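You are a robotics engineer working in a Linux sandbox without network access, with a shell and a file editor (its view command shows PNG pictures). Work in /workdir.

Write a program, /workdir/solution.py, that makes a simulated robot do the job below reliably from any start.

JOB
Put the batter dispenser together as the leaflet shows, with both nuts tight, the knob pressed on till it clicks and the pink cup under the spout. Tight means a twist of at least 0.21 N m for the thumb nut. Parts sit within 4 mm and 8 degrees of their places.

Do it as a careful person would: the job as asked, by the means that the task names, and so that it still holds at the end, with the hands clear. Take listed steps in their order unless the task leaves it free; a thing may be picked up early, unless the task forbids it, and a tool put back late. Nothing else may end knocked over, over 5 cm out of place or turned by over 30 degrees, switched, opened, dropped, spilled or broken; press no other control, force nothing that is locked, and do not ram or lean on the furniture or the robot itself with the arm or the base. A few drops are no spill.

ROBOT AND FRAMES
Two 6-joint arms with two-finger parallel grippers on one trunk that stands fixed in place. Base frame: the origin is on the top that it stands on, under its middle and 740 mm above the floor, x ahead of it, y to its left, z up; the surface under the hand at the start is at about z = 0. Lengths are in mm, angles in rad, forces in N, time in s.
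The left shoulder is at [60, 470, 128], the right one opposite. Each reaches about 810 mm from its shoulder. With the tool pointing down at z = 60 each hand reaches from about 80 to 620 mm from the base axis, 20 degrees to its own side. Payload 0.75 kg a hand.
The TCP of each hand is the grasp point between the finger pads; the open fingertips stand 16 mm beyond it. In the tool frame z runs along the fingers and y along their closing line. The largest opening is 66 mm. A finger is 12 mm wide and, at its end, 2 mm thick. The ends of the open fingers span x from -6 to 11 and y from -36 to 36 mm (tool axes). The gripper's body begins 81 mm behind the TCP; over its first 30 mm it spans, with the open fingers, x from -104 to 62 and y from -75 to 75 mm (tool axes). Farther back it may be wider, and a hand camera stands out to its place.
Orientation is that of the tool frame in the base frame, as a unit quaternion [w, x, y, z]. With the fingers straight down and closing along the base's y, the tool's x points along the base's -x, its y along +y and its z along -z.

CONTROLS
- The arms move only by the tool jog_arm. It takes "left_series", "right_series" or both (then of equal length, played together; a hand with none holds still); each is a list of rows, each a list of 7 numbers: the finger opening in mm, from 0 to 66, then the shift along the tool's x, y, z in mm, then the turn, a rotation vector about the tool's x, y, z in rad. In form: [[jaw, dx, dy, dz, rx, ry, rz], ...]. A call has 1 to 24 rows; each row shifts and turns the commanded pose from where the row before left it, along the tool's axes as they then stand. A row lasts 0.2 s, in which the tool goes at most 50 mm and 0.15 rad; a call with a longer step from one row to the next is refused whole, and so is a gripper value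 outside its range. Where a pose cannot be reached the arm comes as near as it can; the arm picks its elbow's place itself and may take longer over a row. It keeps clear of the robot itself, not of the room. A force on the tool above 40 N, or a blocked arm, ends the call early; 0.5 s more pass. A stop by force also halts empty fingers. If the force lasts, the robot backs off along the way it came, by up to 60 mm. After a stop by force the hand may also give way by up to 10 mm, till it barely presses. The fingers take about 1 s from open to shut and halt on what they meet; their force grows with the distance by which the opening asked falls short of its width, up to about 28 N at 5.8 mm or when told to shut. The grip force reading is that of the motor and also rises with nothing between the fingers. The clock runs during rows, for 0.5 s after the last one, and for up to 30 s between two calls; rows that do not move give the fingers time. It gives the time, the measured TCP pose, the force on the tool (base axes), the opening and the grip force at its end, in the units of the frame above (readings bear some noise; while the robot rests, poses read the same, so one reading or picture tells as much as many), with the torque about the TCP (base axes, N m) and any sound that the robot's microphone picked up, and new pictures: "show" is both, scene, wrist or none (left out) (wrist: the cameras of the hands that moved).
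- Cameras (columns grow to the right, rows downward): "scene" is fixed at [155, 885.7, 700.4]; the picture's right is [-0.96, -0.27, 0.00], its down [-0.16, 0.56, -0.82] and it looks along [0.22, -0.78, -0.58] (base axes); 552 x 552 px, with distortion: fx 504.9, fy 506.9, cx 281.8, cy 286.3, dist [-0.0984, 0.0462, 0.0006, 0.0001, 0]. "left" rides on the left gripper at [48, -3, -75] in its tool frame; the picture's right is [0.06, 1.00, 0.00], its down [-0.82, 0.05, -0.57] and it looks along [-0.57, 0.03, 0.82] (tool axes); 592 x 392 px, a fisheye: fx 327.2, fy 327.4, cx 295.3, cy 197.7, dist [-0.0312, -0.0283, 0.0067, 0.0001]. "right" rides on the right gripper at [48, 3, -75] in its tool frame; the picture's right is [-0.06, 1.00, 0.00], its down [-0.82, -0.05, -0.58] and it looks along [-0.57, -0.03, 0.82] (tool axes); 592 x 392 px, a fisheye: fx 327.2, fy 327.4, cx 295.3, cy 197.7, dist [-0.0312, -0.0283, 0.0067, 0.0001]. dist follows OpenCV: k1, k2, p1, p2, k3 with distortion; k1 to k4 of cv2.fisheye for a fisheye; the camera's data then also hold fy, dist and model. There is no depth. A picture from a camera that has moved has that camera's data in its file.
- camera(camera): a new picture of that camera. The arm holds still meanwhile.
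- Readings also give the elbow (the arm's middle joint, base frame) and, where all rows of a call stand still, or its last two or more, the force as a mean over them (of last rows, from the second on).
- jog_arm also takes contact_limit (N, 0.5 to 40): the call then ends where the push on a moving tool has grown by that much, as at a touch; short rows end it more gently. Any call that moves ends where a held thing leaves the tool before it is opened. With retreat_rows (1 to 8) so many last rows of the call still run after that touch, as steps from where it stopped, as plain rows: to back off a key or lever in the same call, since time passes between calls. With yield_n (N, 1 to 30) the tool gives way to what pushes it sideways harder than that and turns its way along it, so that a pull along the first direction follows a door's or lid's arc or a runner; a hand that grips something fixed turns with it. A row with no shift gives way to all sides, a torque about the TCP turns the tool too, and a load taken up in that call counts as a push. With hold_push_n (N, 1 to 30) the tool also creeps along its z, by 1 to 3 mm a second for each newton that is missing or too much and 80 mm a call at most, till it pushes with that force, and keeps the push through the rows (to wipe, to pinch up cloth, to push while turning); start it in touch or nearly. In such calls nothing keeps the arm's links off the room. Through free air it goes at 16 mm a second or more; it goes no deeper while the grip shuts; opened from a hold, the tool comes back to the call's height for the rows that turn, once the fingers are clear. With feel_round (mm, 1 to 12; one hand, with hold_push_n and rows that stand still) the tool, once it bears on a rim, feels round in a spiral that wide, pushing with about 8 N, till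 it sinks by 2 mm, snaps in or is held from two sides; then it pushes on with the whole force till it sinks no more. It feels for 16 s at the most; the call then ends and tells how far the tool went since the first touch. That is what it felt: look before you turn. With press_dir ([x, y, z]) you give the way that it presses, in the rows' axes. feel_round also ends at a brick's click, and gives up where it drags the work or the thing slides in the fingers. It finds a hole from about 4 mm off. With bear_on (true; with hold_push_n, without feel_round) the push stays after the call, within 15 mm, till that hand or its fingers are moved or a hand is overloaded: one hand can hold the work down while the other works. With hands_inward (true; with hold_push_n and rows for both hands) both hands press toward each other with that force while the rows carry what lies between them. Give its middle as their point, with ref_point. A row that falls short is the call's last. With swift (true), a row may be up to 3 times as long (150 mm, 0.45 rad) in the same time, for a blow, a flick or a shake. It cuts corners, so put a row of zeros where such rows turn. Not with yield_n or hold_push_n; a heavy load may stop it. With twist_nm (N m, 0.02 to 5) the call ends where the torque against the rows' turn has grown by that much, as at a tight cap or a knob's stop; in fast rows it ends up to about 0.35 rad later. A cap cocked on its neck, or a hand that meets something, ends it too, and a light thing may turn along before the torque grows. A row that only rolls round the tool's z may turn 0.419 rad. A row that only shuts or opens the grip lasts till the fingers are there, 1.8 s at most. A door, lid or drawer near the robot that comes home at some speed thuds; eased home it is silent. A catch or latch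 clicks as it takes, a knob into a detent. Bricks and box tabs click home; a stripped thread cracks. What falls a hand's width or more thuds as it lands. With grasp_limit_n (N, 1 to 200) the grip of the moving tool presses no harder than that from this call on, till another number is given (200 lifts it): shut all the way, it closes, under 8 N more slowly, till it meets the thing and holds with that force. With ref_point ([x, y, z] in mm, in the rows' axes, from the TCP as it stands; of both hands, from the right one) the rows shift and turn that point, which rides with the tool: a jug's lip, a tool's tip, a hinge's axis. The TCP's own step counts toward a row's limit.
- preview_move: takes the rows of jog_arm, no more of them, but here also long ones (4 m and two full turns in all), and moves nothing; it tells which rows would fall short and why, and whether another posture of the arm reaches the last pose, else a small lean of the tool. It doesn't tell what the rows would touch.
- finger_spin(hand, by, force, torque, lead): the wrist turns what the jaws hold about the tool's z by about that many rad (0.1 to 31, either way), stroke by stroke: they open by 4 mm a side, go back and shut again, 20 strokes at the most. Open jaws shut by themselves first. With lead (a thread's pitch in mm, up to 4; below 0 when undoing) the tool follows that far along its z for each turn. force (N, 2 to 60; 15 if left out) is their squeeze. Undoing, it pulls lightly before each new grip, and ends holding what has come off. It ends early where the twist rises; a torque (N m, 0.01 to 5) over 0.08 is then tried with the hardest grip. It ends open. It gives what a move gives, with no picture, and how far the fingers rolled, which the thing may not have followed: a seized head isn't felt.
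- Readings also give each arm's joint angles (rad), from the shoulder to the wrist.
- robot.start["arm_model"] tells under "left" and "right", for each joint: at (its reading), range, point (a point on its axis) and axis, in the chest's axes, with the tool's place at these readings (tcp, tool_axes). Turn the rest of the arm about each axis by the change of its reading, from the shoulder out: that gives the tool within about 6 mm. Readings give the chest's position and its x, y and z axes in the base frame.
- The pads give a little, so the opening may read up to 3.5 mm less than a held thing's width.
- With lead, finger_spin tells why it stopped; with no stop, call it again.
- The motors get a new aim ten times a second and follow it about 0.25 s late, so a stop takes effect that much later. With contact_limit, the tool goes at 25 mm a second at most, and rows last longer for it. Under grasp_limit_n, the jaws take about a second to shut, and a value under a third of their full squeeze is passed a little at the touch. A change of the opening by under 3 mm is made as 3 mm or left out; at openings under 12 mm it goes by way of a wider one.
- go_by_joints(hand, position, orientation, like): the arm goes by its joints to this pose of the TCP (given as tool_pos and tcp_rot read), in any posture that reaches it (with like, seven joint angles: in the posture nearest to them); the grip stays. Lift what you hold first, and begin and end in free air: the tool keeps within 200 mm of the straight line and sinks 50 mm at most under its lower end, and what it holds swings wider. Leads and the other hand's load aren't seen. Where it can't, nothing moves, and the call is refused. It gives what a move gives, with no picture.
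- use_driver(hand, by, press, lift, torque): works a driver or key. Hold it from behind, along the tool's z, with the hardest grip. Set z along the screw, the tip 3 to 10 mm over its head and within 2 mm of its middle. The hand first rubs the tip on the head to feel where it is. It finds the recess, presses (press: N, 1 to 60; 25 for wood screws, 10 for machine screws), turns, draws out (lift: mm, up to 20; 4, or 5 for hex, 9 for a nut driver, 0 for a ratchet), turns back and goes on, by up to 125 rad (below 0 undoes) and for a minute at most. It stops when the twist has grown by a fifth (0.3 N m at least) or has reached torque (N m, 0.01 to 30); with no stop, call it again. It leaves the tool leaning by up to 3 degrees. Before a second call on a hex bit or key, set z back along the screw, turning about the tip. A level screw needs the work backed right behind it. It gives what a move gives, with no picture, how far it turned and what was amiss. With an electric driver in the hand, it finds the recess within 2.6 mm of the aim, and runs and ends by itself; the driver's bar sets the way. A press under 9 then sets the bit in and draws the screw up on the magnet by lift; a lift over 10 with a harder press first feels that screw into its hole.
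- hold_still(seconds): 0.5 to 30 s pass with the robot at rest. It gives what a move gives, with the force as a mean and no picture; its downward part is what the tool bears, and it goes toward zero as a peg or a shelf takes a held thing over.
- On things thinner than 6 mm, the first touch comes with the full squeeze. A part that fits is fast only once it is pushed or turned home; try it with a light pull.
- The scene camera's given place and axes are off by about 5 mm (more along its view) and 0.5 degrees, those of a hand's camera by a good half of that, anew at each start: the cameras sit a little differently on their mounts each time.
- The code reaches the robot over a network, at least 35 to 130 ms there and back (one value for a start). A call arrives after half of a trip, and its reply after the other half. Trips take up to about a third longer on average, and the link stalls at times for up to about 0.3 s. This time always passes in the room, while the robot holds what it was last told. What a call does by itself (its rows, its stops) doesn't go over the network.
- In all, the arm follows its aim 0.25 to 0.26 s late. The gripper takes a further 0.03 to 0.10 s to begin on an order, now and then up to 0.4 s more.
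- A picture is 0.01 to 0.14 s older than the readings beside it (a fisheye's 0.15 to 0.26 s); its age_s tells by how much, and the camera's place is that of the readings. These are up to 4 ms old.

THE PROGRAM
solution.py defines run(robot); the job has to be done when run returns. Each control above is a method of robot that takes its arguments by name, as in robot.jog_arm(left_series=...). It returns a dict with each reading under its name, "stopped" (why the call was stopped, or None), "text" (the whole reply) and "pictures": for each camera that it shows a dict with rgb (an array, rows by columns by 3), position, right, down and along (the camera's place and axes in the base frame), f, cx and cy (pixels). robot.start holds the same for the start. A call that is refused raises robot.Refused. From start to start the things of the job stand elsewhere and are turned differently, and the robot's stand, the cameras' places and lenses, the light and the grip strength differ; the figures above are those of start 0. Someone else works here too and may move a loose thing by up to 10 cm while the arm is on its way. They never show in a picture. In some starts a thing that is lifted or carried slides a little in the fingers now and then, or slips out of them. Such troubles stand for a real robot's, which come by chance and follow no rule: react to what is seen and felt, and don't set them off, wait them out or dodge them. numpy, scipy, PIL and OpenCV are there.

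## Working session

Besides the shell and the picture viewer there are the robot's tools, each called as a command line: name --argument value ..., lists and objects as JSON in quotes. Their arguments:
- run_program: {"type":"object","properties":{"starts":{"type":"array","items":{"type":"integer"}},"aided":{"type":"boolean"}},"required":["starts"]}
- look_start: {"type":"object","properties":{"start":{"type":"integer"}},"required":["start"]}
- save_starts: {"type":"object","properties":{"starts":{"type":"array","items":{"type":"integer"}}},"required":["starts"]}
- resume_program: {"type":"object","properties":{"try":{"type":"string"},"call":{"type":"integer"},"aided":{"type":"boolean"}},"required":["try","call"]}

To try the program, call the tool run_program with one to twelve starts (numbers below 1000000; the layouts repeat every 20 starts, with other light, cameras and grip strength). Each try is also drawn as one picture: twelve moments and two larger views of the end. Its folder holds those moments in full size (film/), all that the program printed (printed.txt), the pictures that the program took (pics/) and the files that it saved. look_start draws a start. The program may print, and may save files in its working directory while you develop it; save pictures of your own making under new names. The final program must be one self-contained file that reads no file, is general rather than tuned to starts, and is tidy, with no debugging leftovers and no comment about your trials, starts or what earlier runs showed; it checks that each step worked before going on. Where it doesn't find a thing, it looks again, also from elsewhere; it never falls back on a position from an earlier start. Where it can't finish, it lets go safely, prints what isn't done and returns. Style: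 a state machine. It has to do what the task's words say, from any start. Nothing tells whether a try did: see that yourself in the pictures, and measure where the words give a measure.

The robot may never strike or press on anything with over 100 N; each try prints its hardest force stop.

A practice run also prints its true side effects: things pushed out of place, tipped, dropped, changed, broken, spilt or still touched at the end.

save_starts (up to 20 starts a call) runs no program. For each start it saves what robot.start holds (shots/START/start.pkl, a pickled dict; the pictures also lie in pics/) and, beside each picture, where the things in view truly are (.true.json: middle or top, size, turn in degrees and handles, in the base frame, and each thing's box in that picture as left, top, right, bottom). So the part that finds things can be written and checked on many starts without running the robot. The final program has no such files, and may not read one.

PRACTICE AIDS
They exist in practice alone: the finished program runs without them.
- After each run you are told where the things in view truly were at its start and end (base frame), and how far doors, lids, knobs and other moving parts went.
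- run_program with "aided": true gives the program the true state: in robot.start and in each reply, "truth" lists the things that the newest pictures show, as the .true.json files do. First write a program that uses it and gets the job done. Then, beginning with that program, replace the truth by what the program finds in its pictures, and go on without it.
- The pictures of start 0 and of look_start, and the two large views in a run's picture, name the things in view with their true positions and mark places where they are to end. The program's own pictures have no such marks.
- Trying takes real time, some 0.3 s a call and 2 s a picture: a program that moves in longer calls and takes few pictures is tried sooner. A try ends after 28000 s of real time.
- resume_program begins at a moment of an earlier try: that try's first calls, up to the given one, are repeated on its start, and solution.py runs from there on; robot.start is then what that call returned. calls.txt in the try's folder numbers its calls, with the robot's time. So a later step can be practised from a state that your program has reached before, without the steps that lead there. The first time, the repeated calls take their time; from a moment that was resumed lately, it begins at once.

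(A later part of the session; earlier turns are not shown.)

```bash
cd /workdir; cat src/90_job.py
```

```text
# -------------------------------------------------------------------------------- the job

# A part meets its guide with its foot at mouth, and ends with it at seat on its base. It has to be
# lined up to within play; once it is less than caught above its seat, the guide keeps it on its way.
Step = collections.namedtuple("Step", "label name guide mouth base seat play caught")
STEPS = (
    Step("the cup in the ring", "cup", "stand", (0, 0, 34), "stand", (0, 0, 26), 0.7, 4),
    Step("the yoke on the posts", "yoke", "stand", (0, 0, STUD_TOP), "stand", (0, 0, POST_TOP), 0.5, 18),
    Step("the first nut tight", "nut", "stand", (POST_SPAN, 0, STUD_TOP), "stand", (POST_SPAN, 0, 168), 0.6, 10),
    Step("the second nut tight", "nut", "stand", (-POST_SPAN, 0, STUD_TOP), "stand", (-POST_SPAN, 0, 168), 0.6, 10),
    Step("the funnel in the yoke", "funnel", "yoke", (0, 0, 12), "yoke", (0, 0, YOKE_THICKNESS - FLANGE), 4, 22),
    Step("the rod in the funnel", "rod", "funnel", (0, 0, FUNNEL_TOP), "funnel", (0, 0, 0.5), 2.5, 20),
    Step("the spring over the rod", "spring", "rod", (0, 0, ROD_TOP), "rod", (0, 0, COLLAR_TOP), 0.8, 70),
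    Step("the lid on the funnel", "lid", "rod", (0, 0, ROD_TOP), "funnel", (0, 0, FUNNEL_TOP - LID_SKIRT), 0.6, 12),
    Step("the knob pressed on", "knob", "rod", (0, 0, ROD_TOP), "rod", (0, 0, ROD_TOP - 10), 0.6, 6),
)
RELEASE_HEIGHT, FUNNEL_SHOULDER = dict(nut=7.0, spring=22.0), 17.0
# At what height, or else at what push, the lowering of a part ends. The yoke would turn in the pads under a firm push.
LOWERING = dict(nut=(-2.5, 12), knob=(-2.5, 12), yoke=(9, 4))
THREAD_PITCH, LIGHT_GRIP, TIGHT, TWIST_AIM = 1.25, 8, 0.21, 0.31
SEARCH_ORDER = ("stand", "leaflet", "lid", "yoke", "funnel", "cup", "knob", "rod", "nut", "nut", "spring")
WORKPLACE, PATIENCE = np.array([300.0, 0, 0]), 10


class Job(Worker):
    """The state machine: each state is a method that returns the next state."""

    def __init__(self, robot):
        super().__init__(robot)
        self.stock = [Part(name) for name in SEARCH_ORDER]
        self.named = {part.name: part for part in self.stock}
        self.stand, self.mounted = self.named["stand"], {}
        self.step = self.part = self.plan = self.rest = self.origin = None
        self.counts, self.eyes, self.stand_ready = collections.Counter(), [], False
        self.idle_twists, self.clicks_before = {hand: [0.05] for hand in self.rig.hands}, 0

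    def advance(self, state):
        try:
            return state()
        except Trouble as trouble:
            print("Trouble in %s: %s" % (state.__name__, trouble))
            log("TROUBLE", trouble)
            if state == self.give_up:
                return self.report
            return self.recover if self.count("troubles") <= PATIENCE else self.give_up

    def count(self, what):
        """Counts one more of something within the present step."""
        self.counts[what, len(self.mounted)] += 1
        return self.counts[what, len(self.mounted)]

    def mouth(self):
        guide, seat = self.named[self.step.guide].frame, self.seat()
        return pose(place(guide, self.step.mouth), swing(seat[:3, 2], guide[:3, 2]) @ seat[:3, :3])

    def seat(self, step=None):
        step = step or self.step
        return self.named[step.base].frame @ pose(step.seat)

    def built(self):
        return [self.stand] + list(self.mounted.values())

    def mates(self):
        names = (self.step.guide, self.step.base) + ("yoke",) * (self.step.name in ("nut", "rod")) + ("lid",) * (self.step.name == "knob")
        return [self.named[name] for name in dict.fromkeys(names)]

    def seating(self, step, part):
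        """How far a part lies beside and above its seat, and how far it leans."""
        off = inverse(self.seat(step)) @ part.pose_at(self.rig.postures())
        askew = abs(np.arcsin(off[1, 0])) * POST_SPAN if part.name == "yoke" else 0
        return norm(off[:2, 3]) + askew, off[2, 3], lean(off)

    def seated(self, step, part):
        beside, above, tilt = self.seating(step, part)
        return beside < 3.5 and abs(above) < 3 and tilt < 7 * DEG

    def caught(self):
        beside, above, tilt = self.seating(self.step, self.part)
        return beside < 4.5 and -4 < above < self.step.caught and tilt < 10 * DEG

    def put_on_seat(self, step, part, height=0.0):
        self.world.attach(part, self.named[step.base], pose(step.seat + height * Z), spread(0.4, 0.25, 0.002, 0.003))

    def shake_assembly(self, slide):
        """Allows for a slide of the stand, and for the play of the parts on it."""
        self.world.loosen_together(self.built(), spread(slide, 0, 0, slide / 150))
        for part in self.mounted.values():
            self.world.loosen_together([part], spread(0.1, 0.03, 0.005 * (part.name == "rod")))

    # ---- finding things

    def survey(self):
        """Looks over the table for all that is unknown or no longer in its place."""
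        views = self.look_round(self.count("surveys") - 1)
        if self.board.frame is None and not self.finder.find_board(views):
            self.world.lose(self.board)
            raise Trouble("the board is not in sight")
        if self.stand.frame is not None:
            self.shake_assembly(3)
        if self.stand.frame is None or not self.follow(views, self.built() + [self.board], spread(0, 0, 0), spread(6, 0, 0, 0.05)):
            self.find_assembly(views)
        for part in self.stock:
            if part not in self.built() and (part.frame is None or self.world.support(views, part)[0] < SEEN):
                self.finder.find(views, part)
        for part in self.stock:
            if part.frame is None and part.grip:
                self.seek(views, part)
        return self.next_step

    def find_assembly(self, views):
        """Finds the stand anew, and the mounted parts with it."""
        for part in self.built():
            self.world.lose(part)
        if not self.finder.find(views, self.stand):
            raise Trouble("the stand is not in sight")
        self.level(self.stand)
        self.stand_ready = self.stand_ready and bool(self.mounted)
        for _ in range(2):
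            for step, part in self.mounted.items():
                self.put_on_seat(step, part)
            self.world.fit(views, self.built())
            if STEPS[2] not in self.mounted or self.world.support(views, self.mounted[STEPS[2]])[0] > 0.35:
                break
            self.world.put(self.stand, self.stand.frame @ self.stand.spins()[1], spread(1, 0.2, 0.001, 0.005))

    def next_step(self):
        self.step = next((step for step in STEPS if step not in self.mounted), None)
        if self.step is None:
            return self.review
        if not self.stand_ready:
            return self.ready_stand
        if self.counts["approaches", len(self.mounted)] and self.part.frame is None:
            return self.search_guide
        loose = [part for part in self.stock if part.name == self.step.name and part not in self.mounted.values()]
        part = min([part for part in loose if part.frame is not None], default=None,
                   key=lambda part: norm(part.centre() - self.mouth()[:3, 3]))
        self.part = part or loose[0]
        if part is None or not self.inspect(part):
            raise Trouble("the %s is not in sight" % self.step.name)
        return self.assess

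    def search_guide(self):
        """Looks for a part that has gone missing on its way: it may have stayed on its guide."""
        self.put_on_seat(self.step, self.part, 3)
        views = self.close_looks(self.part)
        self.shake_assembly(2)
        self.world.fit(views, self.mates(), searches=(5,))
        guesses = [(0, shifted(self.seat(), height * Z)) for height in range(0, 21, 4)]
        if not self.finder.choose(views, self.part, guesses, (4,)):
            raise Trouble("the %s is not in sight" % self.step.name)
        return self.assess

    def assess(self):
        if self.step.name == "nut" and self.caught():
            return self.return_to_nut
        if self.seated(self.step, self.part) and (self.step.name != "knob" or self.rig.clicks > self.clicks_before):
            return self.step_done
        return self.choose_grasp

    # ---- the stand

    def ready_stand(self):
        """Sees to it that the stand is level and within reach of both hands."""
        if not self.inspect(self.stand):
            raise Trouble("the stand is not where it was")
        log("stand", describe(self.stand.frame), "reach %.0f" % out_of_reach(self.rig, self.stand.frame))
        fine = out_of_reach(self.rig, self.stand.frame) < 5 and lean(self.stand.frame) < 2 * DEG
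        carry = None if fine or self.count("stand plans") > 6 else stand_carry(self.planner, self.stand)
        if carry is None:
            self.stand_ready = True
            return self.next_step
        site, holds, in_way = carry
        log("site", describe(site), [part.name for part in in_way])
        if in_way:
            self.part, self.rest = in_way[0], site
            return self.clear_site
        self.park(*self.rig.hands)
        self.carry(self.stand, site, holds)
        return self.ready_stand

    def clear_site(self):
        part, planner = self.part, self.planner
        if not self.inspect(part):
            raise Trouble("the %s is not where it was" % part.name)
        keep_off = [place(frame, self.stand.skin) for frame in carry_frames(self.stand.frame, self.rest)]
        found = planner.relay(part, planner.picks(part, part.frame, ANY_PITCH), part.centre(), np.any, keep_off)
        if found is None:
            raise Trouble("there is no way to move the %s" % part.name)
        self.plan, self.rest = found
        return self.pick

    # ---- fetching a part

    def direct_plan(self, at):
        release = shifted(self.seat(), RELEASE_HEIGHT.get(self.step.name, 0) * Z)
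        return self.planner.transfer(self.part, self.planner.picks(self.part, at), self.mouth(), release)

    def stand_up_plan(self, at):
        if self.part.name not in SMALL:
            return None
        return self.planner.relay(self.part, self.planner.picks(self.part, at, ANY_PITCH), WORKPLACE, self.direct_plan)

    def lay_down_plan(self, at):
        if self.part.name not in LYING or lean(at) < 50 * DEG:
            return None
        picks = self.planner.picks(self.part, at, ANY_PITCH)
        return self.planner.lay_down(self.part, picks, WORKPLACE, self.stand_up_plan if self.part.name == "nut" else self.direct_plan)

    def choose_grasp(self):
        """Plans to mount the part, or else to set it down where it can be taken better."""
        part = self.part
        self.plan, self.rest = self.direct_plan(part.frame), None
        if self.plan is None and self.count("relays") < 6:
            self.plan, self.rest = self.stand_up_plan(part.frame) or self.lay_down_plan(part.frame) or (None, None)
        if self.plan is None:
            raise Trouble("there is no way to take the %s" % part.name)
        log("plan", self.plan.hand.name, "%.2f" % self.plan.cost, "pitch %.0f" % (angle_between(self.plan.hold[:3, 2], -Z) / DEG), None if self.rest is None else self.rest[:3, 3])
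        return self.pick

    def pick(self):
        part, hand = self.part, self.plan.hand
        part.grip, self.origin = self.plan.grip, part.frame
        self.grasp(part, hand, self.plan.hold)
        if part.name == "knob" and self.stand_ready and self.caught():
            self.eyes = [hand]
            return self.press
        self.rise(hand, LIFT)
        self.follow_load(part, [hand])
        return self.approach if self.rest is None else self.put_by

    def put_by(self):
        self.stand_on_board(self.part, self.rest @ self.plan.spin)
        return self.next_step

    # ---- putting it in its place

    def watch_load(self, slide=0.7):
        self.shake_assembly(slide)
        views = self.follow_load(self.part, self.eyes, self.mates())
        if max(self.world.support([view], mate)[0] for mate in self.mates() for view in views) < SEEN:
            raise Trouble("the stand is not where it was")

    def hover(self, frame, tolerance):
        part = self.part
        miss = self.rig.settle(part.holder, frame @ self.plan.spin @ inverse(part.frame), part.frame[:3, 3], tolerance, 0.02 * tolerance, 10)
        log("   lined up miss %.2f" % miss, describe(inverse(frame @ self.plan.spin) @ part.holder.now() @ part.frame))

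    def approach(self):
        """Brings the part right over its guide, under the eyes of both hands; each new try aims a little aside."""
        part, hand, tries = self.part, self.plan.hand, self.count("approaches") - 1
        self.reach(hand, shifted(self.mouth() @ self.plan.spin, HOVER * Z) @ inverse(part.frame))
        eye = self.watch([self.rig.other(hand)], self.mouth()[:3, 3] + 8 * Z, [part] + self.mates(),
                         [place(hand.now(), hand.mount[:3, 3])], radius=max(part.reach, 25))
        self.eyes, aside = [hand] + [eye] * bool(eye), turn(Z * 2.4 * tries) @ X * 1.2 * (tries > 1)
        for height in (7.0, 2.0) if self.step.play < 2 else (5.0,):
            self.watch_load()
            self.hover(shifted(self.mouth(), height * Z + aside), self.step.play * (1 + (height > 6)))
        return self.insert

    def insert(self):
        step, part, hand = self.step, self.part, self.plan.hand
        mouth, end = self.mouth(), shifted(self.seat(), RELEASE_HEIGHT.get(step.name, 0) * Z)
        mouth[:2, 3] = place(hand.now(), part.frame[:3, 3])[:2]
        guided = 0 if step.name == "spring" else step.caught - RELEASE_HEIGHT.get(step.name, 0)
        if step.name == "funnel":
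            mouth = shifted(end, (FUNNEL_SHOULDER + 2) * Z)
            self.rig.glide(hand, shifted(mouth, 6 * Z) @ self.plan.spin @ inverse(part.frame), 10)
            self.watch_load()
            self.hover(shifted(self.seat(), (FUNNEL_SHOULDER + 3) * Z), 0.5)
        self.lower(part, mouth @ self.plan.spin, end @ self.plan.spin, guided, *LOWERING.get(step.name, (1,)))
        if step.name in ("nut", "lid", "knob") and self.seating(step, part)[1] > self.mouth()[2, 3] - self.seat()[2, 3] - 3:
            self.rig.push(hand, 5, 6, feel_round=3)
            if step.name == "lid":
                self.lower(part, self.mouth() @ self.plan.spin, end @ self.plan.spin, guided, 1)
        self.watch_load(2)
        log("   seating", np.array(self.seating(step, part)) / [1, 1, DEG])
        if not self.caught():
            raise Trouble("the %s does not go on" % part.name)
        return {"nut": self.start_nut, "knob": self.press}.get(step.name, self.release)

    def release(self):
        self.let_go(self.plan.hand, release_gape(self.part.grip))
        return self.check

    def seen_on_seat(self, views, step, part, others):
        self.put_on_seat(step, part)
        self.world.loosen_together([part], spread(0, 0, 0.02 * (part.name == "rod")))
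        seen = self.follow(views, [part] + others, spread(0.5, 0.3, 0.003, 0.003), spread(4, 5, 0.1, 0.05))
        log("check", part.name, round(seen, 2), np.array(self.seating(step, part)) / [1, 1, DEG])
        return seen and self.seated(step, part)

    def check(self):
        """Makes sure that the part has ended on its seat."""
        step, part, views = self.step, self.part, self.look(self.eyes)
        self.shake_assembly(1.5)
        truth_line(self, part.name, "stand")
        if not self.seen_on_seat(views, step, part, self.mates()):
            raise Trouble("the %s is not seen on its seat" % part.name)
        return self.step_done

    def step_done(self):
        self.mounted[self.step], self.clicks_before = self.part, self.rig.clicks
        if self.part.name != "rod":
            self.put_on_seat(self.step, self.part)
        return self.next_step

    # ---- the nuts

    def start_nut(self):
        """Frees the room for the first stroke, which is made with the nut held fast and bearing on its stud."""
        hand = self.plan.hand
        self.park(self.rig.other(hand))
        self.eyes, at = [hand], hand.now() @ self.part.frame
        self.lower(self.part, shifted(at, 10 * Z), at, 10, -6)
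        self.put_on_seat(self.step, self.part, RELEASE_HEIGHT["nut"])
        return self.stroke

    def return_to_nut(self):
        """Takes up a nut that is on its stud already."""
        picks = self.planner.picks(self.part, self.part.frame)
        if not picks:
            raise Trouble("there is no way to take the nut")
        self.plan, hand = picks[0], picks[0].hand
        self.park(self.rig.other(hand))
        self.close_in(self.part, hand, self.plan.hold)
        self.eyes = [hand]
        return self.regrip

    def roll_room(self, hand, sense):
        """How far the hand can roll round the nut in this sense."""
        space, step = self.planner.space(hand, release_gape(self.part.grip), [self.part]), -np.eye(6)[5] * hand.side * sense
        least = min(space.gap(hand.joints) - 0.5, 0)
        return next(angle for angle in np.arange(0, 7, 0.1) for joints in [hand.joints + (angle + 0.1) * step]
                    if joints[5] * step[5] > 2.85 or space.gap(joints) < (least if angle < 0.5 else 0))

    def nut_height(self):
        return max(self.seating(self.step, self.part)[1], 0)

    def twist(self, hand):
        """The twist on the nut: the reading, less what the wrist needs to turn freely."""
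        return hand.twist - max(np.median(self.idle_twists[hand]), 0.03)

    def stroke(self):
        """Runs the nut down with a grip so light that it slips when the nut bears."""
        hand, height = self.plan.hand, self.nut_height()
        if self.count("strokes") % 20 == 0:
            raise Trouble("the nut does not run down")
        room = self.roll_room(hand, 1)
        while room > 0.05:
            angle = min(room, max((height - 1) / THREAD_PITCH * 2 * np.pi, 1.0))
            self.rig.roll(hand, angle)
            room, height = room - angle, height - THREAD_PITCH * angle / (2 * np.pi)
            self.put_on_seat(self.step, self.part, max(height, 0))
            log("   stroke %.1f twist %.2f height %.1f" % (angle, hand.twist, height), hand.force)
            if height > 1.5:
                self.idle_twists[hand].append(hand.twist)
            elif self.twist(hand) > 0.08 or height < -0.6:
                return self.tighten
        return self.regrip

    def nut_hold(self):
        """The tool's pose round the nut on its stud, at the roll that it has now."""
        axis, now = self.seat(), self.plan.hand.now()
        return pose(place(axis, (self.nut_height() + 22) * Z), swing(now[:3, 2], -axis[:3, 2]) @ now[:3, :3])

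    def regrip(self):
        """Opens, rolls back and centres the fingers on the nut again."""
        part, hand, rig = self.part, self.plan.hand, self.rig
        rig.set_jaws([hand], release_gape(part.grip))
        if hand.now()[2, 3] < self.nut_hold()[2, 3] - 3:
            rig.settle(hand, shifted(self.nut_hold(), 2 * Z), 10 * Z, 2, 0.06, 4)
        room, views = self.roll_room(hand, -1), []
        for _ in range(2):
            rig.roll(hand, -room / 2)
            views.append(rig.picture(hand))
        height = self.nut_height()
        self.shake_assembly(2)
        self.world.loosen(hand, 8 * hand.UNREST)
        self.put_on_seat(self.step, part, height)
        if not self.follow(views, self.mates() + [part], spread(0, 0, 0)) or self.world.support(views, part)[0] < 0.35:
            raise Trouble("the nut is not seen on its stud")
        log("   nut", describe(inverse(self.seat()) @ part.frame), "hand", describe(inverse(self.nut_hold()) @ hand.now()), "stand", self.stand.frame[:3, 3])
        rig.settle(hand, self.nut_hold(), 10 * Z, 0.6)
        rig.relax(hand)
        rig.set_jaws([hand], 0, LIGHT_GRIP)
        if not self.grips(hand, part):
            raise Trouble("the fingers missed the nut")
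        return self.stroke

    def tighten(self):
        """Turns on with the full grip, in small steps, till the twist stays high."""
        hand, twists = self.plan.hand, [0.1]
        self.rig.set_jaws([hand], 0)
        room = self.roll_room(hand, 1)
        while room > 0.15 and len(twists) < 40:
            angle = 0.04 if twists[-1] > 0.08 else 0.15
            self.rig.roll(hand, angle)
            room -= angle
            twists.append(self.twist(hand))
            if np.mean(twists[-3:]) > TWIST_AIM or np.mean(twists[-15:]) > 1.2 * TIGHT:
                log("   twists", np.round(100 * np.array(twists)))
                return self.release
        log("   twists", np.round(100 * np.array(twists)))
        return self.regrip

    # ---- the knob

    def press(self):
        for force in (18, 24, 30, 30):
            if self.rig.clicks == self.clicks_before:
                self.rig.push(self.plan.hand, force, 24)
                log("   press", force, self.rig.clicks, np.array(self.seating(self.step, self.part)))
        if self.rig.clicks == self.clicks_before:
            raise Trouble("the knob does not click")
        return self.release

    # ---- trouble, and the end

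    def recover(self):
        """Frees the hands, or gets a part that is still held ready for another try."""
        for hand in self.rig.hands:
            part = self.load(hand)
            if part and not self.grips(hand, part):
                self.world.lose(part)
            elif part and not (self.stand_ready and part.name in ("nut", "knob") and self.caught()):
                self.rise(hand, 25)
                if self.refind_load(part) and self.rest is None and self.count("retries") % 4:
                    return self.approach
                return self.put_down
            if hand.jaw < WIDEST or self.planner.space(hand, WIDEST).gap(hand.joints) < 15:
                self.let_go(hand, min(max(hand.opening + 16, hand.jaw), WIDEST))
        return self.survey

    def put_down(self):
        """Puts a held part back where it came from, or else on a free place."""
        part, planner = self.part, self.planner
        held = [Plan(0, part.holder, part.grip, inverse(part.frame))]
        plan, rest = planner.putting_by(part, held, self.origin), self.origin
        if plan is None:
            plan, rest = planner.relay(part, held, place(part.holder.now(), 0 * Z), np.any) or (self.plan._replace(spin=np.eye(4)), rest)
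        self.stand_on_board(part, rest @ plan.spin)
        return self.survey

    def review(self):
        """Looks whether the parts that lie loose in the dispenser are still in place."""
        if self.count("reviews") < 3:
            for step in (STEPS[0], STEPS[7]):
                part = self.mounted[step]
                views = self.close_looks(part)
                self.shake_assembly(1.5)
                if views and not self.seen_on_seat(views, step, part, [self.named[step.base]]):
                    del self.mounted[step]
                    return self.next_step
        return self.finish

    def give_up(self):
        for hand in self.rig.hands:
            if self.load(hand) and self.grips(hand, self.load(hand)):
                self.put_down()
            elif hand.jaw == 0:
                self.let_go(hand, WIDEST)
        return self.finish

    def finish(self):
        self.park(*self.rig.hands)
        return self.report

    def report(self):
        missing = [step.label for step in STEPS if step not in self.mounted]
        print("Not done: " + ", ".join(missing) if missing else "The dispenser is put together.")


def run(robot):
    job = Job(robot)
    state = job.survey
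    while state:
        state = job.advance(state)
```

```bash
cd /workdir; cat src/80_plans.py src/30_parts.py
```

```text
# ------------------------------------------------------------------------------ plans

APPROACH, HOVER, LIFT = 45.0, 16.0, 40.0
ANY_PITCH = (0, 15, 30, 45, 60, 75, 90, 105, 120, 135, 150)
LYING = dict(knob=90, nut=38, cup=78, funnel=66)

# A hold is the tool's pose in the part's frame. Spin turns the part's goal about its axis.
Plan = collections.namedtuple("Plan", "cost hand grip hold spin", defaults=[np.eye(4)])


def hold_at(grip, pitch, side=1, heading=0.0):
    rotation = facing(heading, pitch)
    point = np.array(grip.point, float) * [1, side, 1]
    position = point - rotation @ [2 * abs(np.sin(pitch)), 0, grip.depth]
    lowest = place(pose(position, rotation), [(-3, 0, FINGERTIP), (8, 0, FINGERTIP)])[:, 2].min()
    return pose(position + Z * max(grip.low - lowest, 0) * (abs(pitch) < 1.3), rotation)


def holds(grip, pitches):
    signed = sorted({sign * pitch for pitch in pitches for sign in (1, -1)}, key=abs)
    return [(pitch * DEG, hold_at(grip, pitch * DEG, side)) for pitch in signed for side in ((1, -1) if grip.point[1] else (1,))]


def gape(grip):
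    return min(WIDEST, grip.width + 24)


def release_gape(grip):
    return min(WIDEST, grip.width + 16)


def backed(tool, distance):
    return tool @ pose(-distance * Z)


def righted(frame):
    """The frame spun about its z so that its y lies level."""
    level = frame[2, :3]
    return frame @ pose(0 * Z, turn(Z * np.arctan2(level[1], level[0])))


def resting(part, spot, rotation=np.eye(3)):
    """The pose in which a part with this rotation lies on a spot."""
    frame = pose(spot - rotation @ part.middle, rotation)
    return shifted(frame, Z * (spot[2] - place(frame, part.skin)[:, 2].min()))


class Planner:
    """Chooses grasps, routes and viewpoints from what the world model holds."""

    def __init__(self, rig, board):
        self.rig, self.world, self.board = rig, rig.world, board

    def skins(self, skip=()):
        return [place(part.pose_at(self.rig.postures()), part.skin) for part in self.world.parts if part not in skip]

    def space(self, hand, opening=None, skip=(), alone=False, extra=()):
        held = [part for part in self.world.parts if part.holder is hand]
        obstacles, other = self.skins(held + list(skip)) + list(extra), self.rig.other(hand)
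        if not alone:
            obstacles.append(arm_skin(other.links(other.joints), other.opening))
        load = place(held[0].frame, held[0].skin) if held and held[0] not in skip else None
        return Space(hand, self.board, obstacles, hand.opening if opening is None else opening, load)

    @staticmethod
    def best(space, options, margins):
        """Of (key, tool poses) options, the most comfortable one with room: (cost, key), or None."""
        ranked = []
        for key, tools in options:
            costs = [min(map(discomfort, space.hand.postures(tool, margin=0.08)), default=np.inf) for tool in (tools[0], tools[-1])]
            ranked.append((np.mean(costs), key, tools))
        found = []
        for cost, key, tools in sorted(ranked, key=lambda option: option[0]):
            if cost > min([total for total, _ in found], default=50):
                break
            path = space.along(tools, margins)
            if path:
                found.append((cost + 0.05 * max(12 - space.gap(path[0]), 0) + 0.1 * max(3 - space.gap(path[-1]), 0), key))
        return min(found, key=lambda option: option[0], default=None)

    def pick_up(self, space, part, at, hold, most):
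        """The best turn of a hold about the part's axis for taking it, raised by most at most: (cost, hold), or None."""
        for rise in np.linspace(0, most, 1 + int(np.ceil(most / 3))):
            options = []
            for spin in part.spins():
                tool = shifted(at @ spin @ hold, rise * Z)
                if tool[2, 2] < -0.15 and abs(tool[2, 1]) < 0.5 and space.hand.postures(shifted(tool, LIFT * Z)):
                    options.append((inverse(at) @ tool, [backed(tool, APPROACH), backed(tool, APPROACH / 2), tool]))
            found = self.best(space, options, (7, 2, 1.5))
            if found or not options:
                return found and (found[0] + 0.05 * rise, found[1])
        return None

    def set_down(self, space, part, mouth, seat, hold):
        """The best spin of a part's goal for bringing it there: (cost, spin), or None."""
        options = []
        for spin in part.spins():
            first, last = mouth @ spin @ hold, seat @ spin @ hold
            if last[2, 2] < 0.05 and abs(last[2, 1]) < 0.5:
                options.append((spin, [shifted(first, HOVER * Z), blend(first, last, 0.5), backed(last, APPROACH), last]))
        return self.best(space, options, (6, 2, 7, 1.5))

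    def picks(self, part, at, pitches=None):
        """The plans for taking a part from a pose, the best first; with no pitches given, those that are fit to mount it."""
        found = []
        for hand, (rank, grip) in itertools.product(self.rig.hands, enumerate(GRIPS[part.name])):
            space = self.space(hand, gape(grip), [part], True, [place(at, part.skin)])
            for pitch, hold in holds(grip, pitches or grip.pitches):
                pick = self.pick_up(space, part, at, hold, grip.rise)
                if pick:
                    found.append(Plan(pick[0] + 0.5 * pitch ** 2 + 0.3 * (pitch < 0) + rank, hand, grip, pick[1]))
        return sorted(found, key=lambda pick: pick.cost)

    def transfer(self, part, picks, mouth, seat):
        """The best of the picks for bringing a part to a seat, or None."""
        plans, spaces = [], functools.cache(lambda hand, grip: self.space(hand, release_gape(grip), [part], True, [place(seat, part.skin)]))
        for pick in picks:
            put = all(plan.cost > pick.cost for plan in plans) and self.set_down(spaces(pick.hand, pick.grip), part, mouth, seat, pick.hold)
            if put:
                plans.append(pick._replace(cost=pick.cost + put[0], spin=put[1]))
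        return min(plans, key=lambda plan: plan.cost, default=None)

    def putting_by(self, part, picks, rest):
        return self.transfer(part, picks[:8], shifted(rest, (LIFT - HOVER) * Z), rest)

    def free_spots(self, part, near, keep_off=()):
        """Places on the board, or on the table before it, that have room round them, the nearest first."""
        grid = np.array([(x, y, BOARD_TOP * (x > -BOARD_HALF[0])) for x in range(-275, 126, 25) for y in range(-325, 326, 25)])
        grid = place(self.board.frame, grid[abs(abs(grid[:, 0]) - BOARD_HALF[0]) > part.reach + 10 + 20 * (grid[:, 2] == 0)])
        points = np.vstack(self.skins([part, self.board]) + FIXTURES + list(keep_off)
                           + [place(self.board.frame, solid.skin(8)) for solid in self.board.solids[1:]])
        room = cKDTree(points[:, :2]).query(grid[:, :2])[0] - part.reach
        order = np.argsort(norm(grid - near) - 2 * np.minimum(room, 70))
        return grid[order][room[order] > 22]

    def relay(self, part, picks, near, onward, keep_off=()):
        """A plan and a pose for standing a part on the board, such that onward(pose) holds; or None."""
        for spot in self.free_spots(part, near, keep_off)[:30] if picks else ():
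            rest = resting(part, spot)
            plan = self.putting_by(part, picks, rest)
            if plan and onward(rest):
                return plan, rest
        return None

    def lay_down(self, part, picks, near, onward):
        """A plan and a pose for laying a part on its side, such that onward(pose) holds; or None."""
        for spot, heading in itertools.product(self.free_spots(part, near)[:30:3] if picks else (), np.arange(0, 360, 30) * DEG):
            rest = resting(part, spot, turn(Z * heading) @ turn(Y * LYING[part.name] * DEG))
            plan = self.putting_by(part, picks, rest)
            if plan and onward(rest):
                return plan, rest
        return None

    def clear_share(self, hand, eye, focus, parts, radius):
        """How much of the parts' outlines near the focus an eye would see."""
        shares, postures = [], self.rig.postures()
        for part in parts:
            points = part.outline(part.pose_at(postures), eye, 0.02)[0]
            points = points[norm(points - focus) < radius]
            if len(points):
                shares.append(self.world.in_sight(hand, eye, points, part, postures, self.rig.openings()).mean())
        return (min(shares) + np.mean(shares)) / 2 if shares else 1.0

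    def viewpoint(self, hand, focus, parts, avoid=(), distances=(165, 210, 280), slopes=(12, 25, 40, 60), radius=30.0):
        """A posture whose camera sees much of the parts near the focus, from a new side: (score, posture)."""
        space, options = self.space(hand, WIDEST), []
        for heading, slope, distance in itertools.product(np.arange(0, 360, 20) * DEG, slopes, distances):
            rotation = facing(heading, (55 - slope) * DEG)
            sight = rotation @ hand.mount[:3, 2]
            tool = pose(focus - distance * sight - rotation @ hand.mount[:3, 3], rotation)
            joints = min(hand.postures(tool, margin=0.1), key=discomfort, default=None)
            if joints is not None and joints[2] > 0.4 and abs(joints[4]) > 0.25:
                fresh = min([norm(np.cross(sight, unit(focus - eye))) for eye in avoid], default=1)
                merit = (0.25 + fresh) * min(distances) / distance * np.exp(-0.15 * discomfort(joints) - 0.002 * abs(slope - slopes[1]))
                options.append((merit, joints, focus - distance * sight))
        found = []
        for merit, joints, eye in sorted(options, key=lambda option: -option[0]):
            if len(found) > 24 or merit < max([score for score, _ in found], default=0):
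                break
            if space.gap(joints) > 30:
                found.append((merit * self.clear_share(hand, eye, focus, parts, radius), joints))
        return max(found, key=lambda option: option[0], default=(0, None))


# ---------------------------------------------------------------------------- parts
# A part's frame has its origin in the middle of its foot and z along its axis.

BOARD_HALF, BOARD_TOP = np.array([160.0, 400.0]), 12.0
PLATE_HALF, PLATE_TOP, POST_SPAN, POST_TOP, STUD_TOP = np.array([115.0, 65.0]), 25.0, 95.0, 160.0, 181.0
YOKE_THICKNESS, FLANGE, FUNNEL_TOP, COLLAR_TOP, ROD_TOP, LID_SKIRT = 8.0, 95.5, 135.0, 102.0, 186.0, 7.5

LEAFLET_LEAN = 28.7 * DEG

COLOURS = dict(leaflet="pale", stand="pale", yoke="blue", lid="blue", funnel="steel", rod="red", knob="red", cup="pink",
               nut="black", spring="glint")

# The pads take a part at a point that lies depth beyond the TCP, with their tips above low, or by up to rise higher.
# They squeeze with force. To mount the part, they have to lean from its axis by one of the pitches (degrees).
Grip = collections.namedtuple("Grip", "point width depth low rise pitches force")
GRIPS = {
    "stand": [Grip((POST_SPAN, 0, 148), 16, 0, 100, 0, (25, 35, 45, 55, 65, 75), 200)],
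    "cup": [Grip((0, 0, 26), 48, 3, 11, 4, (0, 15, 30, 45, 55), 8)],
    "yoke": [Grip((0, 52.8, 4), 14.4, 10, -2, 5, (0, 15, 30, 40), 200)],
    "nut": [Grip((0, 0, 11.5), 31, 8, 3.5, 5, (0,), 200)],
    "funnel": [Grip((0, 44.3, 133), 4, -3, 105, 0, (0, 15, 30, 40), 200), Grip((0, 0, 20), 17.8, 8, -50, 6, (), 200)],
    "rod": [Grip((0, 0, 168), 8, 2, 140, 13, (15, 30, 45, 60, 75, 90), 200)],
    "spring": [Grip((0, 0, 18), 14.6, 7, 7, 8, (20, 30, 40, 50, 60, 75, 90), 200), Grip((0, 0, 10), 14.6, 9, 0, 6, (50, 60, 75, 90), 200)],
    "lid": [Grip((0, 0, 22), 26, 8, 14.5, 0, (15, 25, 35, 45), 200)],
    "knob": [Grip((0, 0, 17), 30, 6, 7, 8, (0, 15, 25, 35, 45, 55), 200)],
}


def tube(bore, radius, height, at):
    return Lathe([(bore, 0), (radius, 0), (radius, height), (bore, height), (bore, 0)], at)


def board_solids():
    holders = [tube(6.7, 16.6, 26.6, (100, -185, BOARD_TOP)), tube(9.3, 20, 27.8, (60, -300, BOARD_TOP)), tube(0, 3.7, 8, (-20, -185, BOARD_TOP))]
    strips = [Slab((4, 30, 6), (x, 286, BOARD_TOP + 6)) for x in (-77, 47)]
    return [Slab(np.r_[BOARD_HALF, BOARD_TOP / 2], BOARD_TOP / 2 * Z, 1)] + holders + strips


def leaflet_solids():
    prop = Hull([(x, y, z) for x, z in ((2, 2), (2, 294), (165, 90)) for y in (-208, 208)])
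    return [Slab((0.5, 210, 148), (0.5, 0, 148)), prop]


def stand_solids():
    post = [(0, PLATE_TOP), (7.9, PLATE_TOP), (7.9, POST_TOP), (3.85, POST_TOP), (3.85, 179.5), (3, STUD_TOP), (0, STUD_TOP)]
    return [Slab((115, 65, 7.5), 17.5 * Z, 2), tube(21.6, 24.7, 7.5, PLATE_TOP * Z),
            Lathe(post, POST_SPAN * X, soft=(4,)), Lathe(post, -POST_SPAN * X, soft=(4,))]


def cup_solids():
    return [Lathe([(0, 0), (18.4, 0), (23.9, 28.7), (25.25, 29.5), (25, 30.5), (22.7, 30), (17.6, 1.4), (0, 1.4)], soft=(2, 3, 4))]


def yoke_solids():
    return [Lozenge(60, 16, POST_SPAN, 45.6, 4.45, YOKE_THICKNESS)]


def nut_solids():
    return [Lathe([(4.1, 0), (7.9, 0), (7.9, 6.2), (15.5, 6.2), (15.5, 17), (4, 17), (4.1, 0)])]


def funnel_solids():
    return [Lathe([(6, 0), (8.9, 0), (8.9, 31), (45, 79.2), (45, FLANGE), (51, FLANGE), (51, 97.6), (45, 97.6), (45, 133.3), (46.25, 134.6),
                   (44.75, FUNNEL_TOP), (43.8, 134.7), (44, 79), (6, 31), (6, 0)], soft=(2, 3, 8, 9, 10, 12, 13))]


def rod_solids():
    return [Lathe([(0, 0), (3.9, 0), (3.9, 28.9), (8.55, 34.3), (8.55, 44.7), (3.9, 48.7), (3.9, 98.9), (8.85, 98.9),
                   (8.85, COLLAR_TOP), (3.9, COLLAR_TOP), (3.9, 183.8), (2.7, ROD_TOP), (0, ROD_TOP)], soft=(3, 4))]


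def spring_solids():
    return [Lathe([(0, 0), (7.3, 0), (7.3, 28), (0, 28)], opaque=False)]


def lid_solids():
    return [Lathe([(4.85, 0), (40.6, 0), (43, LID_SKIRT), (47, LID_SKIRT), (47, 11.5), (12.9, 11.5), (12.9, 29.6), (4.85, 29.6), (4.85, 0)])]


def knob_solids():
    return [Lathe([(0, 16), (4.3, 16), (4.3, 0), (8.9, 0), (8.9, 12), (15, 12), (15, 21.9), (12, 25), (0, 25), (0, 16)], soft=(1,))]


SOLIDS = dict(board=board_solids, leaflet=leaflet_solids, stand=stand_solids, cup=cup_solids, yoke=yoke_solids, nut=nut_solids,
              funnel=funnel_solids, rod=rod_solids, spring=spring_solids, lid=lid_solids, knob=knob_solids)


# -------------------------------------------------------------- the robot's own shape

FINGERTIP, WIDEST, LINK_RADII = 16.0, 66.0, (50.0, 42.0)
HAND_BODY = [Hull.box((-27, 27), (-77, 77), (-112, -76)), Hull.box((25, 63), (-16, 16), (-100, -68)),
             Hull.box((-116, -25), (-28, 28), (-162, -95)), Hull.box((-37, 37), (-36, 36), (-235, -112))]
FINGER = [(-3, 0, FINGERTIP), (8, 0, FINGERTIP), (-3, 2.5, FINGERTIP), (8, 2.5, FINGERTIP),
          (-28, 4, -43), (24, 4, -43), (-28, 26, -43), (24, 26, -43), (-28, 4, -80), (28, 4, -80), (-28, 27, -80), (28, 27, -80)]


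@functools.lru_cache(None)
def finger_hulls(opening):
    return [Hull([(x, side * (opening / 2 + y), z) for x, y, z in FINGER]) for side in (-1, 1)]


def segment_gap(points, a, b):
    share = np.clip((points - a) @ (b - a) / ((b - a) @ (b - a)), 0, 1)
    return norm(points - a - share[:, None] * (b - a))


def arm_hides(frames, opening, points, eye):
    """Which of the points an arm with these link frames hides from the eye."""
    hidden = np.zeros(len(points), bool)
    for hull in finger_hulls(round(opening)) + HAND_BODY:
        hidden |= hull.hides(local(frames[6], points), local(frames[6], eye), 1.5)
    way, far = unit(points - eye), norm(points - eye)
    for a, b, radius in zip(frames[1:3], frames[2:4], LINK_RADII):
        knots = line(a[:3, 3], b[:3, 3], 30)[0] - eye
        along = way @ knots.T
        hidden |= ((norm(knots) ** 2 - along ** 2 < radius ** 2) & (along > 0) & (along < far[:, None])).any(1)
    return hidden


def arm_skin(frames, opening):
    """Points on an arm with these link frames."""
    points = [place(frames[6], hull.skin(12)) for hull in finger_hulls(round(opening)) + HAND_BODY]
    for a, b, radius in zip(frames[1:3], frames[2:4], LINK_RADII):
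        way = b[:3, 3] - a[:3, 3]
        sleeve = Lathe([(0, -radius), (radius, -20), (radius, norm(way) + 20), (0, norm(way) + radius)])
        points.append(place(pose(a[:3, 3], swing(Z, way)), sleeve.skin(25)))
    return np.vstack(points)
```

```bash
cd /workdir; python3 dev/sm.py 032 68 | head -60; grep -n "bear" runs/032_start68/log.txt | head -20; grep -n "bear" runs/032_start67/log.txt | head -20; cat dev/dry.py; cat dev/ld.py
```

```text
===== 032_start68 layout 8  278 1891 STATE recover the cup in the ring
survey@0 
   32 1623 site [300. -24. 12.] [ 0. 0. 75.7] deg ['cup']
clear_site@32 put_by@53 
   65 1663 site [300. -24. 12.] [ 0. 0. 75.7] deg []
   91 1691 <jog_arm> stopped in row 6 (left hand): the arm was blocked; the commanded pose is now the measured one stops so far: 1 | stopped in row 6 (left hand): the arm wa
   92 1692 <jog_arm> None stops so far: 1
   92 1692 TROUBLE a move was stopped: stopped in row 6 (left hand): the arm was blocked; the commanded pose is now the measured one
   93 1693 <jog_arm> None stops so far: 1
   94 1694 <jog_arm> None stops so far: 1
   95 1695 <jog_arm> None stops so far: 1
   96 1696 <jog_arm> None stops so far: 1
survey@96 
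   97 1698 <jog_arm> None stops so far: 1
   98 1699 <jog_arm> None stops so far: 1
   99 1701 <jog_arm> None stops so far: 1
   101 1704 <jog_arm> None stops so far: 1
   103 1706 <jog_arm> None stops so far: 1
   105 1709 <jog_arm> None stops so far: 1
   107 1711 <jog_arm> None stops so far: 1
   109 1714 <jog_arm> None stops so far: 1
   110 1715 <jog_arm> None stops so far: 1
   112 1717 <jog_arm> None stops so far: 1
   114 1719 <jog_arm> None stops so far: 1
   116 1722 <jog_arm> None stops so far: 1
   118 1724 <jog_arm> None stops so far: 1
   120 1727 <jog_arm> None stops so far: 1
   121 1731 <jog_arm> None stops so far: 1
   123 1733 <jog_arm> None stops so far: 1
   124 1735 site [300. -24. 12.] [ 0. 0. 75.1] deg []
   125 1737 <jog_arm> None stops so far: 1
   126 1738 <jog_arm> None stops so far: 1
   127 1739 <jog_arm> None stops so far: 1
   129 1741 <jog_arm> None stops so far: 1
   130 1742 <jog_arm> None stops so far: 1
   131 1742 <jog_arm> None stops so far: 1
   132 1743 <jog_arm> None stops so far: 1
   133 1743 <jog_arm> None stops so far: 1
   135 1745 <jog_arm> None stops so far: 1
   136 1746 <jog_arm> None stops so far: 1
   137 1746 <jog_arm> None stops so far: 1
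   138 1748 <jog_arm> None stops so far: 1
   140 1750 <jog_arm> None stops so far: 1
   141 1750 <jog_arm> None stops so far: 1
   142 1751 <jog_arm> None stops so far: 1
   144 1752 <jog_arm> None stops so far: 1
   145 1753 <jog_arm> None stops so far: 1
   146 1754 <jog_arm> None stops so far: 1
   147 1755 <jog_arm> None stops so far: 1
   148 1757 <jog_arm> None stops so far: 1
   149 1758 <jog_arm> None stops so far: 1
   150 1759 <jog_arm> None stops so far: 1
   151 1760 <jog_arm> stopped in row 5 (left hand): the arm was blocked; the commanded pose is now the measured one stops so far: 2 | stopped in row 5 (left hand): the arm w
   152 1761 <jog_arm> None stops so far: 2
   152 1761 TROUBLE a move was stopped: stopped in row 5 (left hand): the arm was blocked; the commanded pose is now the measured one
   153 1762 <jog_arm> None stops so far: 2
   154 1763 <jog_arm> None stops so far: 2
   155 1764 <jog_arm> None stops so far: 2
   156 1765 <jog_arm> None stops so far: 2
survey@156 
84:  89 1688    bear [(array([ -1.5,  -1.1, -25.3]), array([ 2.1, -2.7, -9.4])), (array([ -1.6,  -3.5, -17.8]), array([ -2.5,  -5. , -15.9]))]
85:  90 1690    bear [(array([  1.4,   0.1, -21.6]), array([  4.2,  -2.6, -11.6])), (array([  0.5,   0.7, -14.4]), array([  1.7,  -0.9, -14.9]))]
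141: 148 1757    bear [(array([ -1.9,   1. , -22.8]), array([ -1.8,   1. , -11.8])), (array([ -2. ,  -1.5, -13.8]), array([ -2.7,  -4.4, -15.3]))]
143: 149 1758    bear [(array([  1.6,   0.7, -17.3]), array([ 6.5, -4.2, -9.5])), (array([ 1.4,  0.4, -9. ]), array([  3.1,   4.3, -12.5]))]
145: 150 1759    bear [(array([  0.7,  -1. , -15.9]), array([ 14.2, -10.7,  -9.6])), (array([ 0.2,  0.5, -8.9]), array([ 6.5, 10.6, -8.5]))]
201: 209 1820    bear [(array([ -2. ,  -0.3, -24.3]), array([ -2. ,   0.8, -11.7])), (array([ -2.2,  -1.6, -16.8]), array([ -1.6,  -3.9, -14.6]))]
203: 210 1821    bear [(array([  0.8,  -0.7, -19.6]), array([ 9.3, -8.7, -8.1])), (array([ 1. , -0.2, -4.5]), array([ -1.5,  -4.2, -17.4]))]
264: 275 1888    bear [(array([ -2.3,  -0.6, -24.4]), array([ -1.8,   0.7, -11. ])), (array([ -1.6,  -1.1, -13. ]), array([ -2.6,  -6.2, -15.9]))]
266: 276 1889    bear [(array([  0.5,  -0.2, -21.7]), array([ 7.2, -7.7, -9.4])), (array([ 0.9, -0.4, -7.7]), array([  0.9,  -2.2, -15.6]))]
66:  60 1648    bear [(array([ -1.5,   1.2, -11.2]), array([ -6.9,   6.2, -12.1])), (array([-1. , -3.2, -7.5]), array([ -0.7,  -2.1, -13.5]))]
67:  61 1649    bear [(array([ 0.6, -0.1, -4.8]), array([ -2.9,   1.6, -14.8])), (array([ 0.6, -0.7, -4.8]), array([  1.1,  -0.8, -11.9]))]
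68:  63 1652    bear [(array([ 0.9, -0.7, -0.7]), array([ -8. ,   7.4, -14.9])), (array([ 0.2,  1. , -2.9]), array([  1.9,   4.2, -11.3]))]
69:  65 1655    bear [(array([ 1.1, -0. , -3.1]), array([  5.4,  -4.7, -12.3])), (array([-1.7,  1.3, -3.3]), array([-0.8,  7.6, -9.7]))]
70:  67 1658    bear [(array([-0.3,  1.6,  2.1]), array([ -0.1,   4.5, -11.7])), (array([ 1.2, -1. ,  1.8]), array([ -4.8,  -6.6, -11.2]))]
71:  68 1659    bear [(array([-0.3,  2.1,  1.7]), array([-0.2,  1.1, -7.5])), (array([ 1.6, -0.7,  0.6]), array([ 0.2, -1.2, -7.7]))]
72:  69 1661    bear [(array([-0. ,  1.6,  3.6]), array([-5.8, 11.7,  7.7])), (array([ 0.9, -1.2,  3.5]), array([ 0.9, -6.3,  8.3]))]
"""dry run of the planning: teleporting robot, perfect sight. dry.py [layouts] [seed]"""
import sys,time
exec(open('/workdir/dev/ld.py').read())
LINES=[]
def lg(*a): LINES.append(' '.join(str(x) for x in a))
core.log=lg;core.debug_views=lambda *a:None;core.truth_line=lambda *a:None;core.print=lambda *a:lg(*a)
class V:
    def __init__(s,h): s.eye=place(h.now(),h.mount[:3,3])
J=[None];LOWERING.update(knob=(5,12),nut=(1,12))
def move(s,paths,stride=35.,free=True):
    for h,p in paths.items():
        h.joints=h.command=np.array(p[-1])
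        if h.jaw>0: h.opening=h.jaw
def set_jaws(s,hands,opening,force=200):
    j=J[0]
    for h in hands:
        h.jaw=opening;h.opening=opening or (16 if len(hands)>1 else j.part.grip.width)
def roll(s,h,a): h.joints=h.command=h.joints-np.eye(6)[5]*h.side*a;h.twist=0.5 if J[0].nut_height()<0.7 else 0.03
def push(s,*a,**k): s.clicks+=1
Rig.move,Rig.set_jaws,Rig.roll,Rig.push=move,set_jaws,roll,push
Rig.picture=lambda s,h:V(h);Rig.relax=lambda s,*h:None;Hand.strain=lambda s,p:np.zeros(3)
Hand.correction=lambda s,t,p,tilt,ease=0.3:s.path_through([t])[0]
Worker.follow=lambda *a,**k:1.0;World.support=lambda *a,**k:(1.0,100);World.fit=lambda *a,**k:None
def refind(s,v,p): return True
Finder.refind=refind
_let=Worker.let_go
def let_go(s,h,o):
    p=s.load(h);_let(s,h,o)
    if p: p.frame=shifted(p.frame,Z*(s.finder.floor(place(p.frame,p.skin))-place(p.frame,p.skin)[:,2]).max()) if s.rest is not None else p.frame
Worker.let_go=let_go
def first_states():
    out={}
    for d in sorted(glob.glob('/workdir/runs/0[2-9]*_start*')):
        fs=[f for f in sorted(glob.glob(d+'/states/*next_step.pkl')) if int(f.split('/')[-1][:4])<40]
        if fs and int(d.split('/')[-1][:3])>=25: out[int(d.split('start')[-1])%20]=fs[0]
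    return out
def jiggle(j,rng):
    """someone moves one or two small parts"""
    for p in rng.choice([p for p in j.stock if p.name in ('cup','nut','knob','spring','lid')],2,replace=False):
        for _ in range(30):
            f=shifted(p.frame,turn(Z*rng.uniform(0,7))@X*rng.uniform(40,100));c=place(f,p.skin)
            pts=np.vstack(j.planner.skins([p,j.board])+FIXTURES+[place(j.board.frame,s.skin(8)) for s in j.board.solids[1:]])
            fl=j.finder.floor(c)
            if cKDTree(pts[:,:2]).query(c[::5,:2])[0].min()>12 and np.ptp(fl)==0 and abs(local(j.board.frame,c)[:,1]).max()<420:
                p.frame=shifted(f,Z*(fl-c[:,2]).max());lg('moved',p.name,p.centre());break
def dry(L,f,seed=0):
    j,name,_=load_job(f);fix_job(j);J[0]=j;LINES.clear();t=time.time()
    for p in j.stock+[j.board]:
        q=Part(p.name);p.grip,p.solids,p.skin=q.grip,q.solids,q.skin
    if seed: jiggle(j,np.random.default_rng(seed*100+L))
    state=j.next_step;n=0;bad=None
    while state and n<400:
        n+=1;lg('STATE',state.__name__,j.step and j.step.label)
        try: state=state()
        except Trouble as e: bad='%s in %s at %s: %s'%(e,state.__name__,j.step.label,describe(j.part.pose_at(j.rig.postures())) if j.part and j.part.frame is not None else '');break
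    relays=[LINES[i].split('put_by ')[1].split()[1] for i in range(len(LINES)) if 'STATE put_by' in LINES[i]]
    print(L,seed,'%.0fs'%(time.time()-t),'BAD '+bad if bad else 'ok','relays',relays,'carry' if any('carried' in l for l in LINES) else '',flush=True)
    open('/tmp/dry_%d_%d.txt'%(L,seed),'w').write('\n'.join(LINES))
    if bad: pickle.dump(j,open('/tmp/dry_%d_%d.pkl'%(L,seed),'wb'))
    return j
if __name__=='__main__':
    F=first_states()
    Ls=[int(x) for x in sys.argv[1].split(',')] if len(sys.argv)>1 and sys.argv[1]!='all' else sorted(F)
    seeds=[int(x) for x in sys.argv[2].split(',')] if len(sys.argv)>2 else [0]
    from multiprocessing import Pool
    def one(a): dry(a[0],F[a[0]],a[1])
    with Pool(2) as p: p.map(one,[(L,s) for s in seeds for L in Ls],1)
import sys,glob,os,pickle
sys.path.insert(0,'/workdir/dev');os.chdir('/tmp')
import core
from core import *
core.log=lambda *a:print(*a)
def ld(run,n):
    f=sorted(glob.glob('/workdir/runs/%s*/states/%s*'%(run,n)))[-1];job,name,_=load_job(f);fix_job(job)
    return job
def big(j,v,parts,c,s=5,H=270):
    im=cv2.resize((255*(v.rgb[...,::-1]/255.)**0.55).astype(np.uint8),None,fx=s,fy=s,interpolation=cv2.INTER_CUBIC)
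    for q in parts:
        P,uv,n=j.world.visible(v,q)
        if len(P):
            r,g=v.edges(uv,n,1);ok=(abs(r)<0.9)&(g>3)
            for u,o in zip((uv+.5)*s-.5,ok): cv2.circle(im,tuple(int(x) for x in np.round(u*16)),20,(0,255,0) if o else (0,0,255),-1,cv2.LINE_AA,4)
    x,y=(np.clip(v.project(c),0,[591,391])*s).astype(int);pad=cv2.copyMakeBorder(im,H,H,H,H,0)
    return pad[y:y+2*H,x:x+2*H][::-1,::-1]
```

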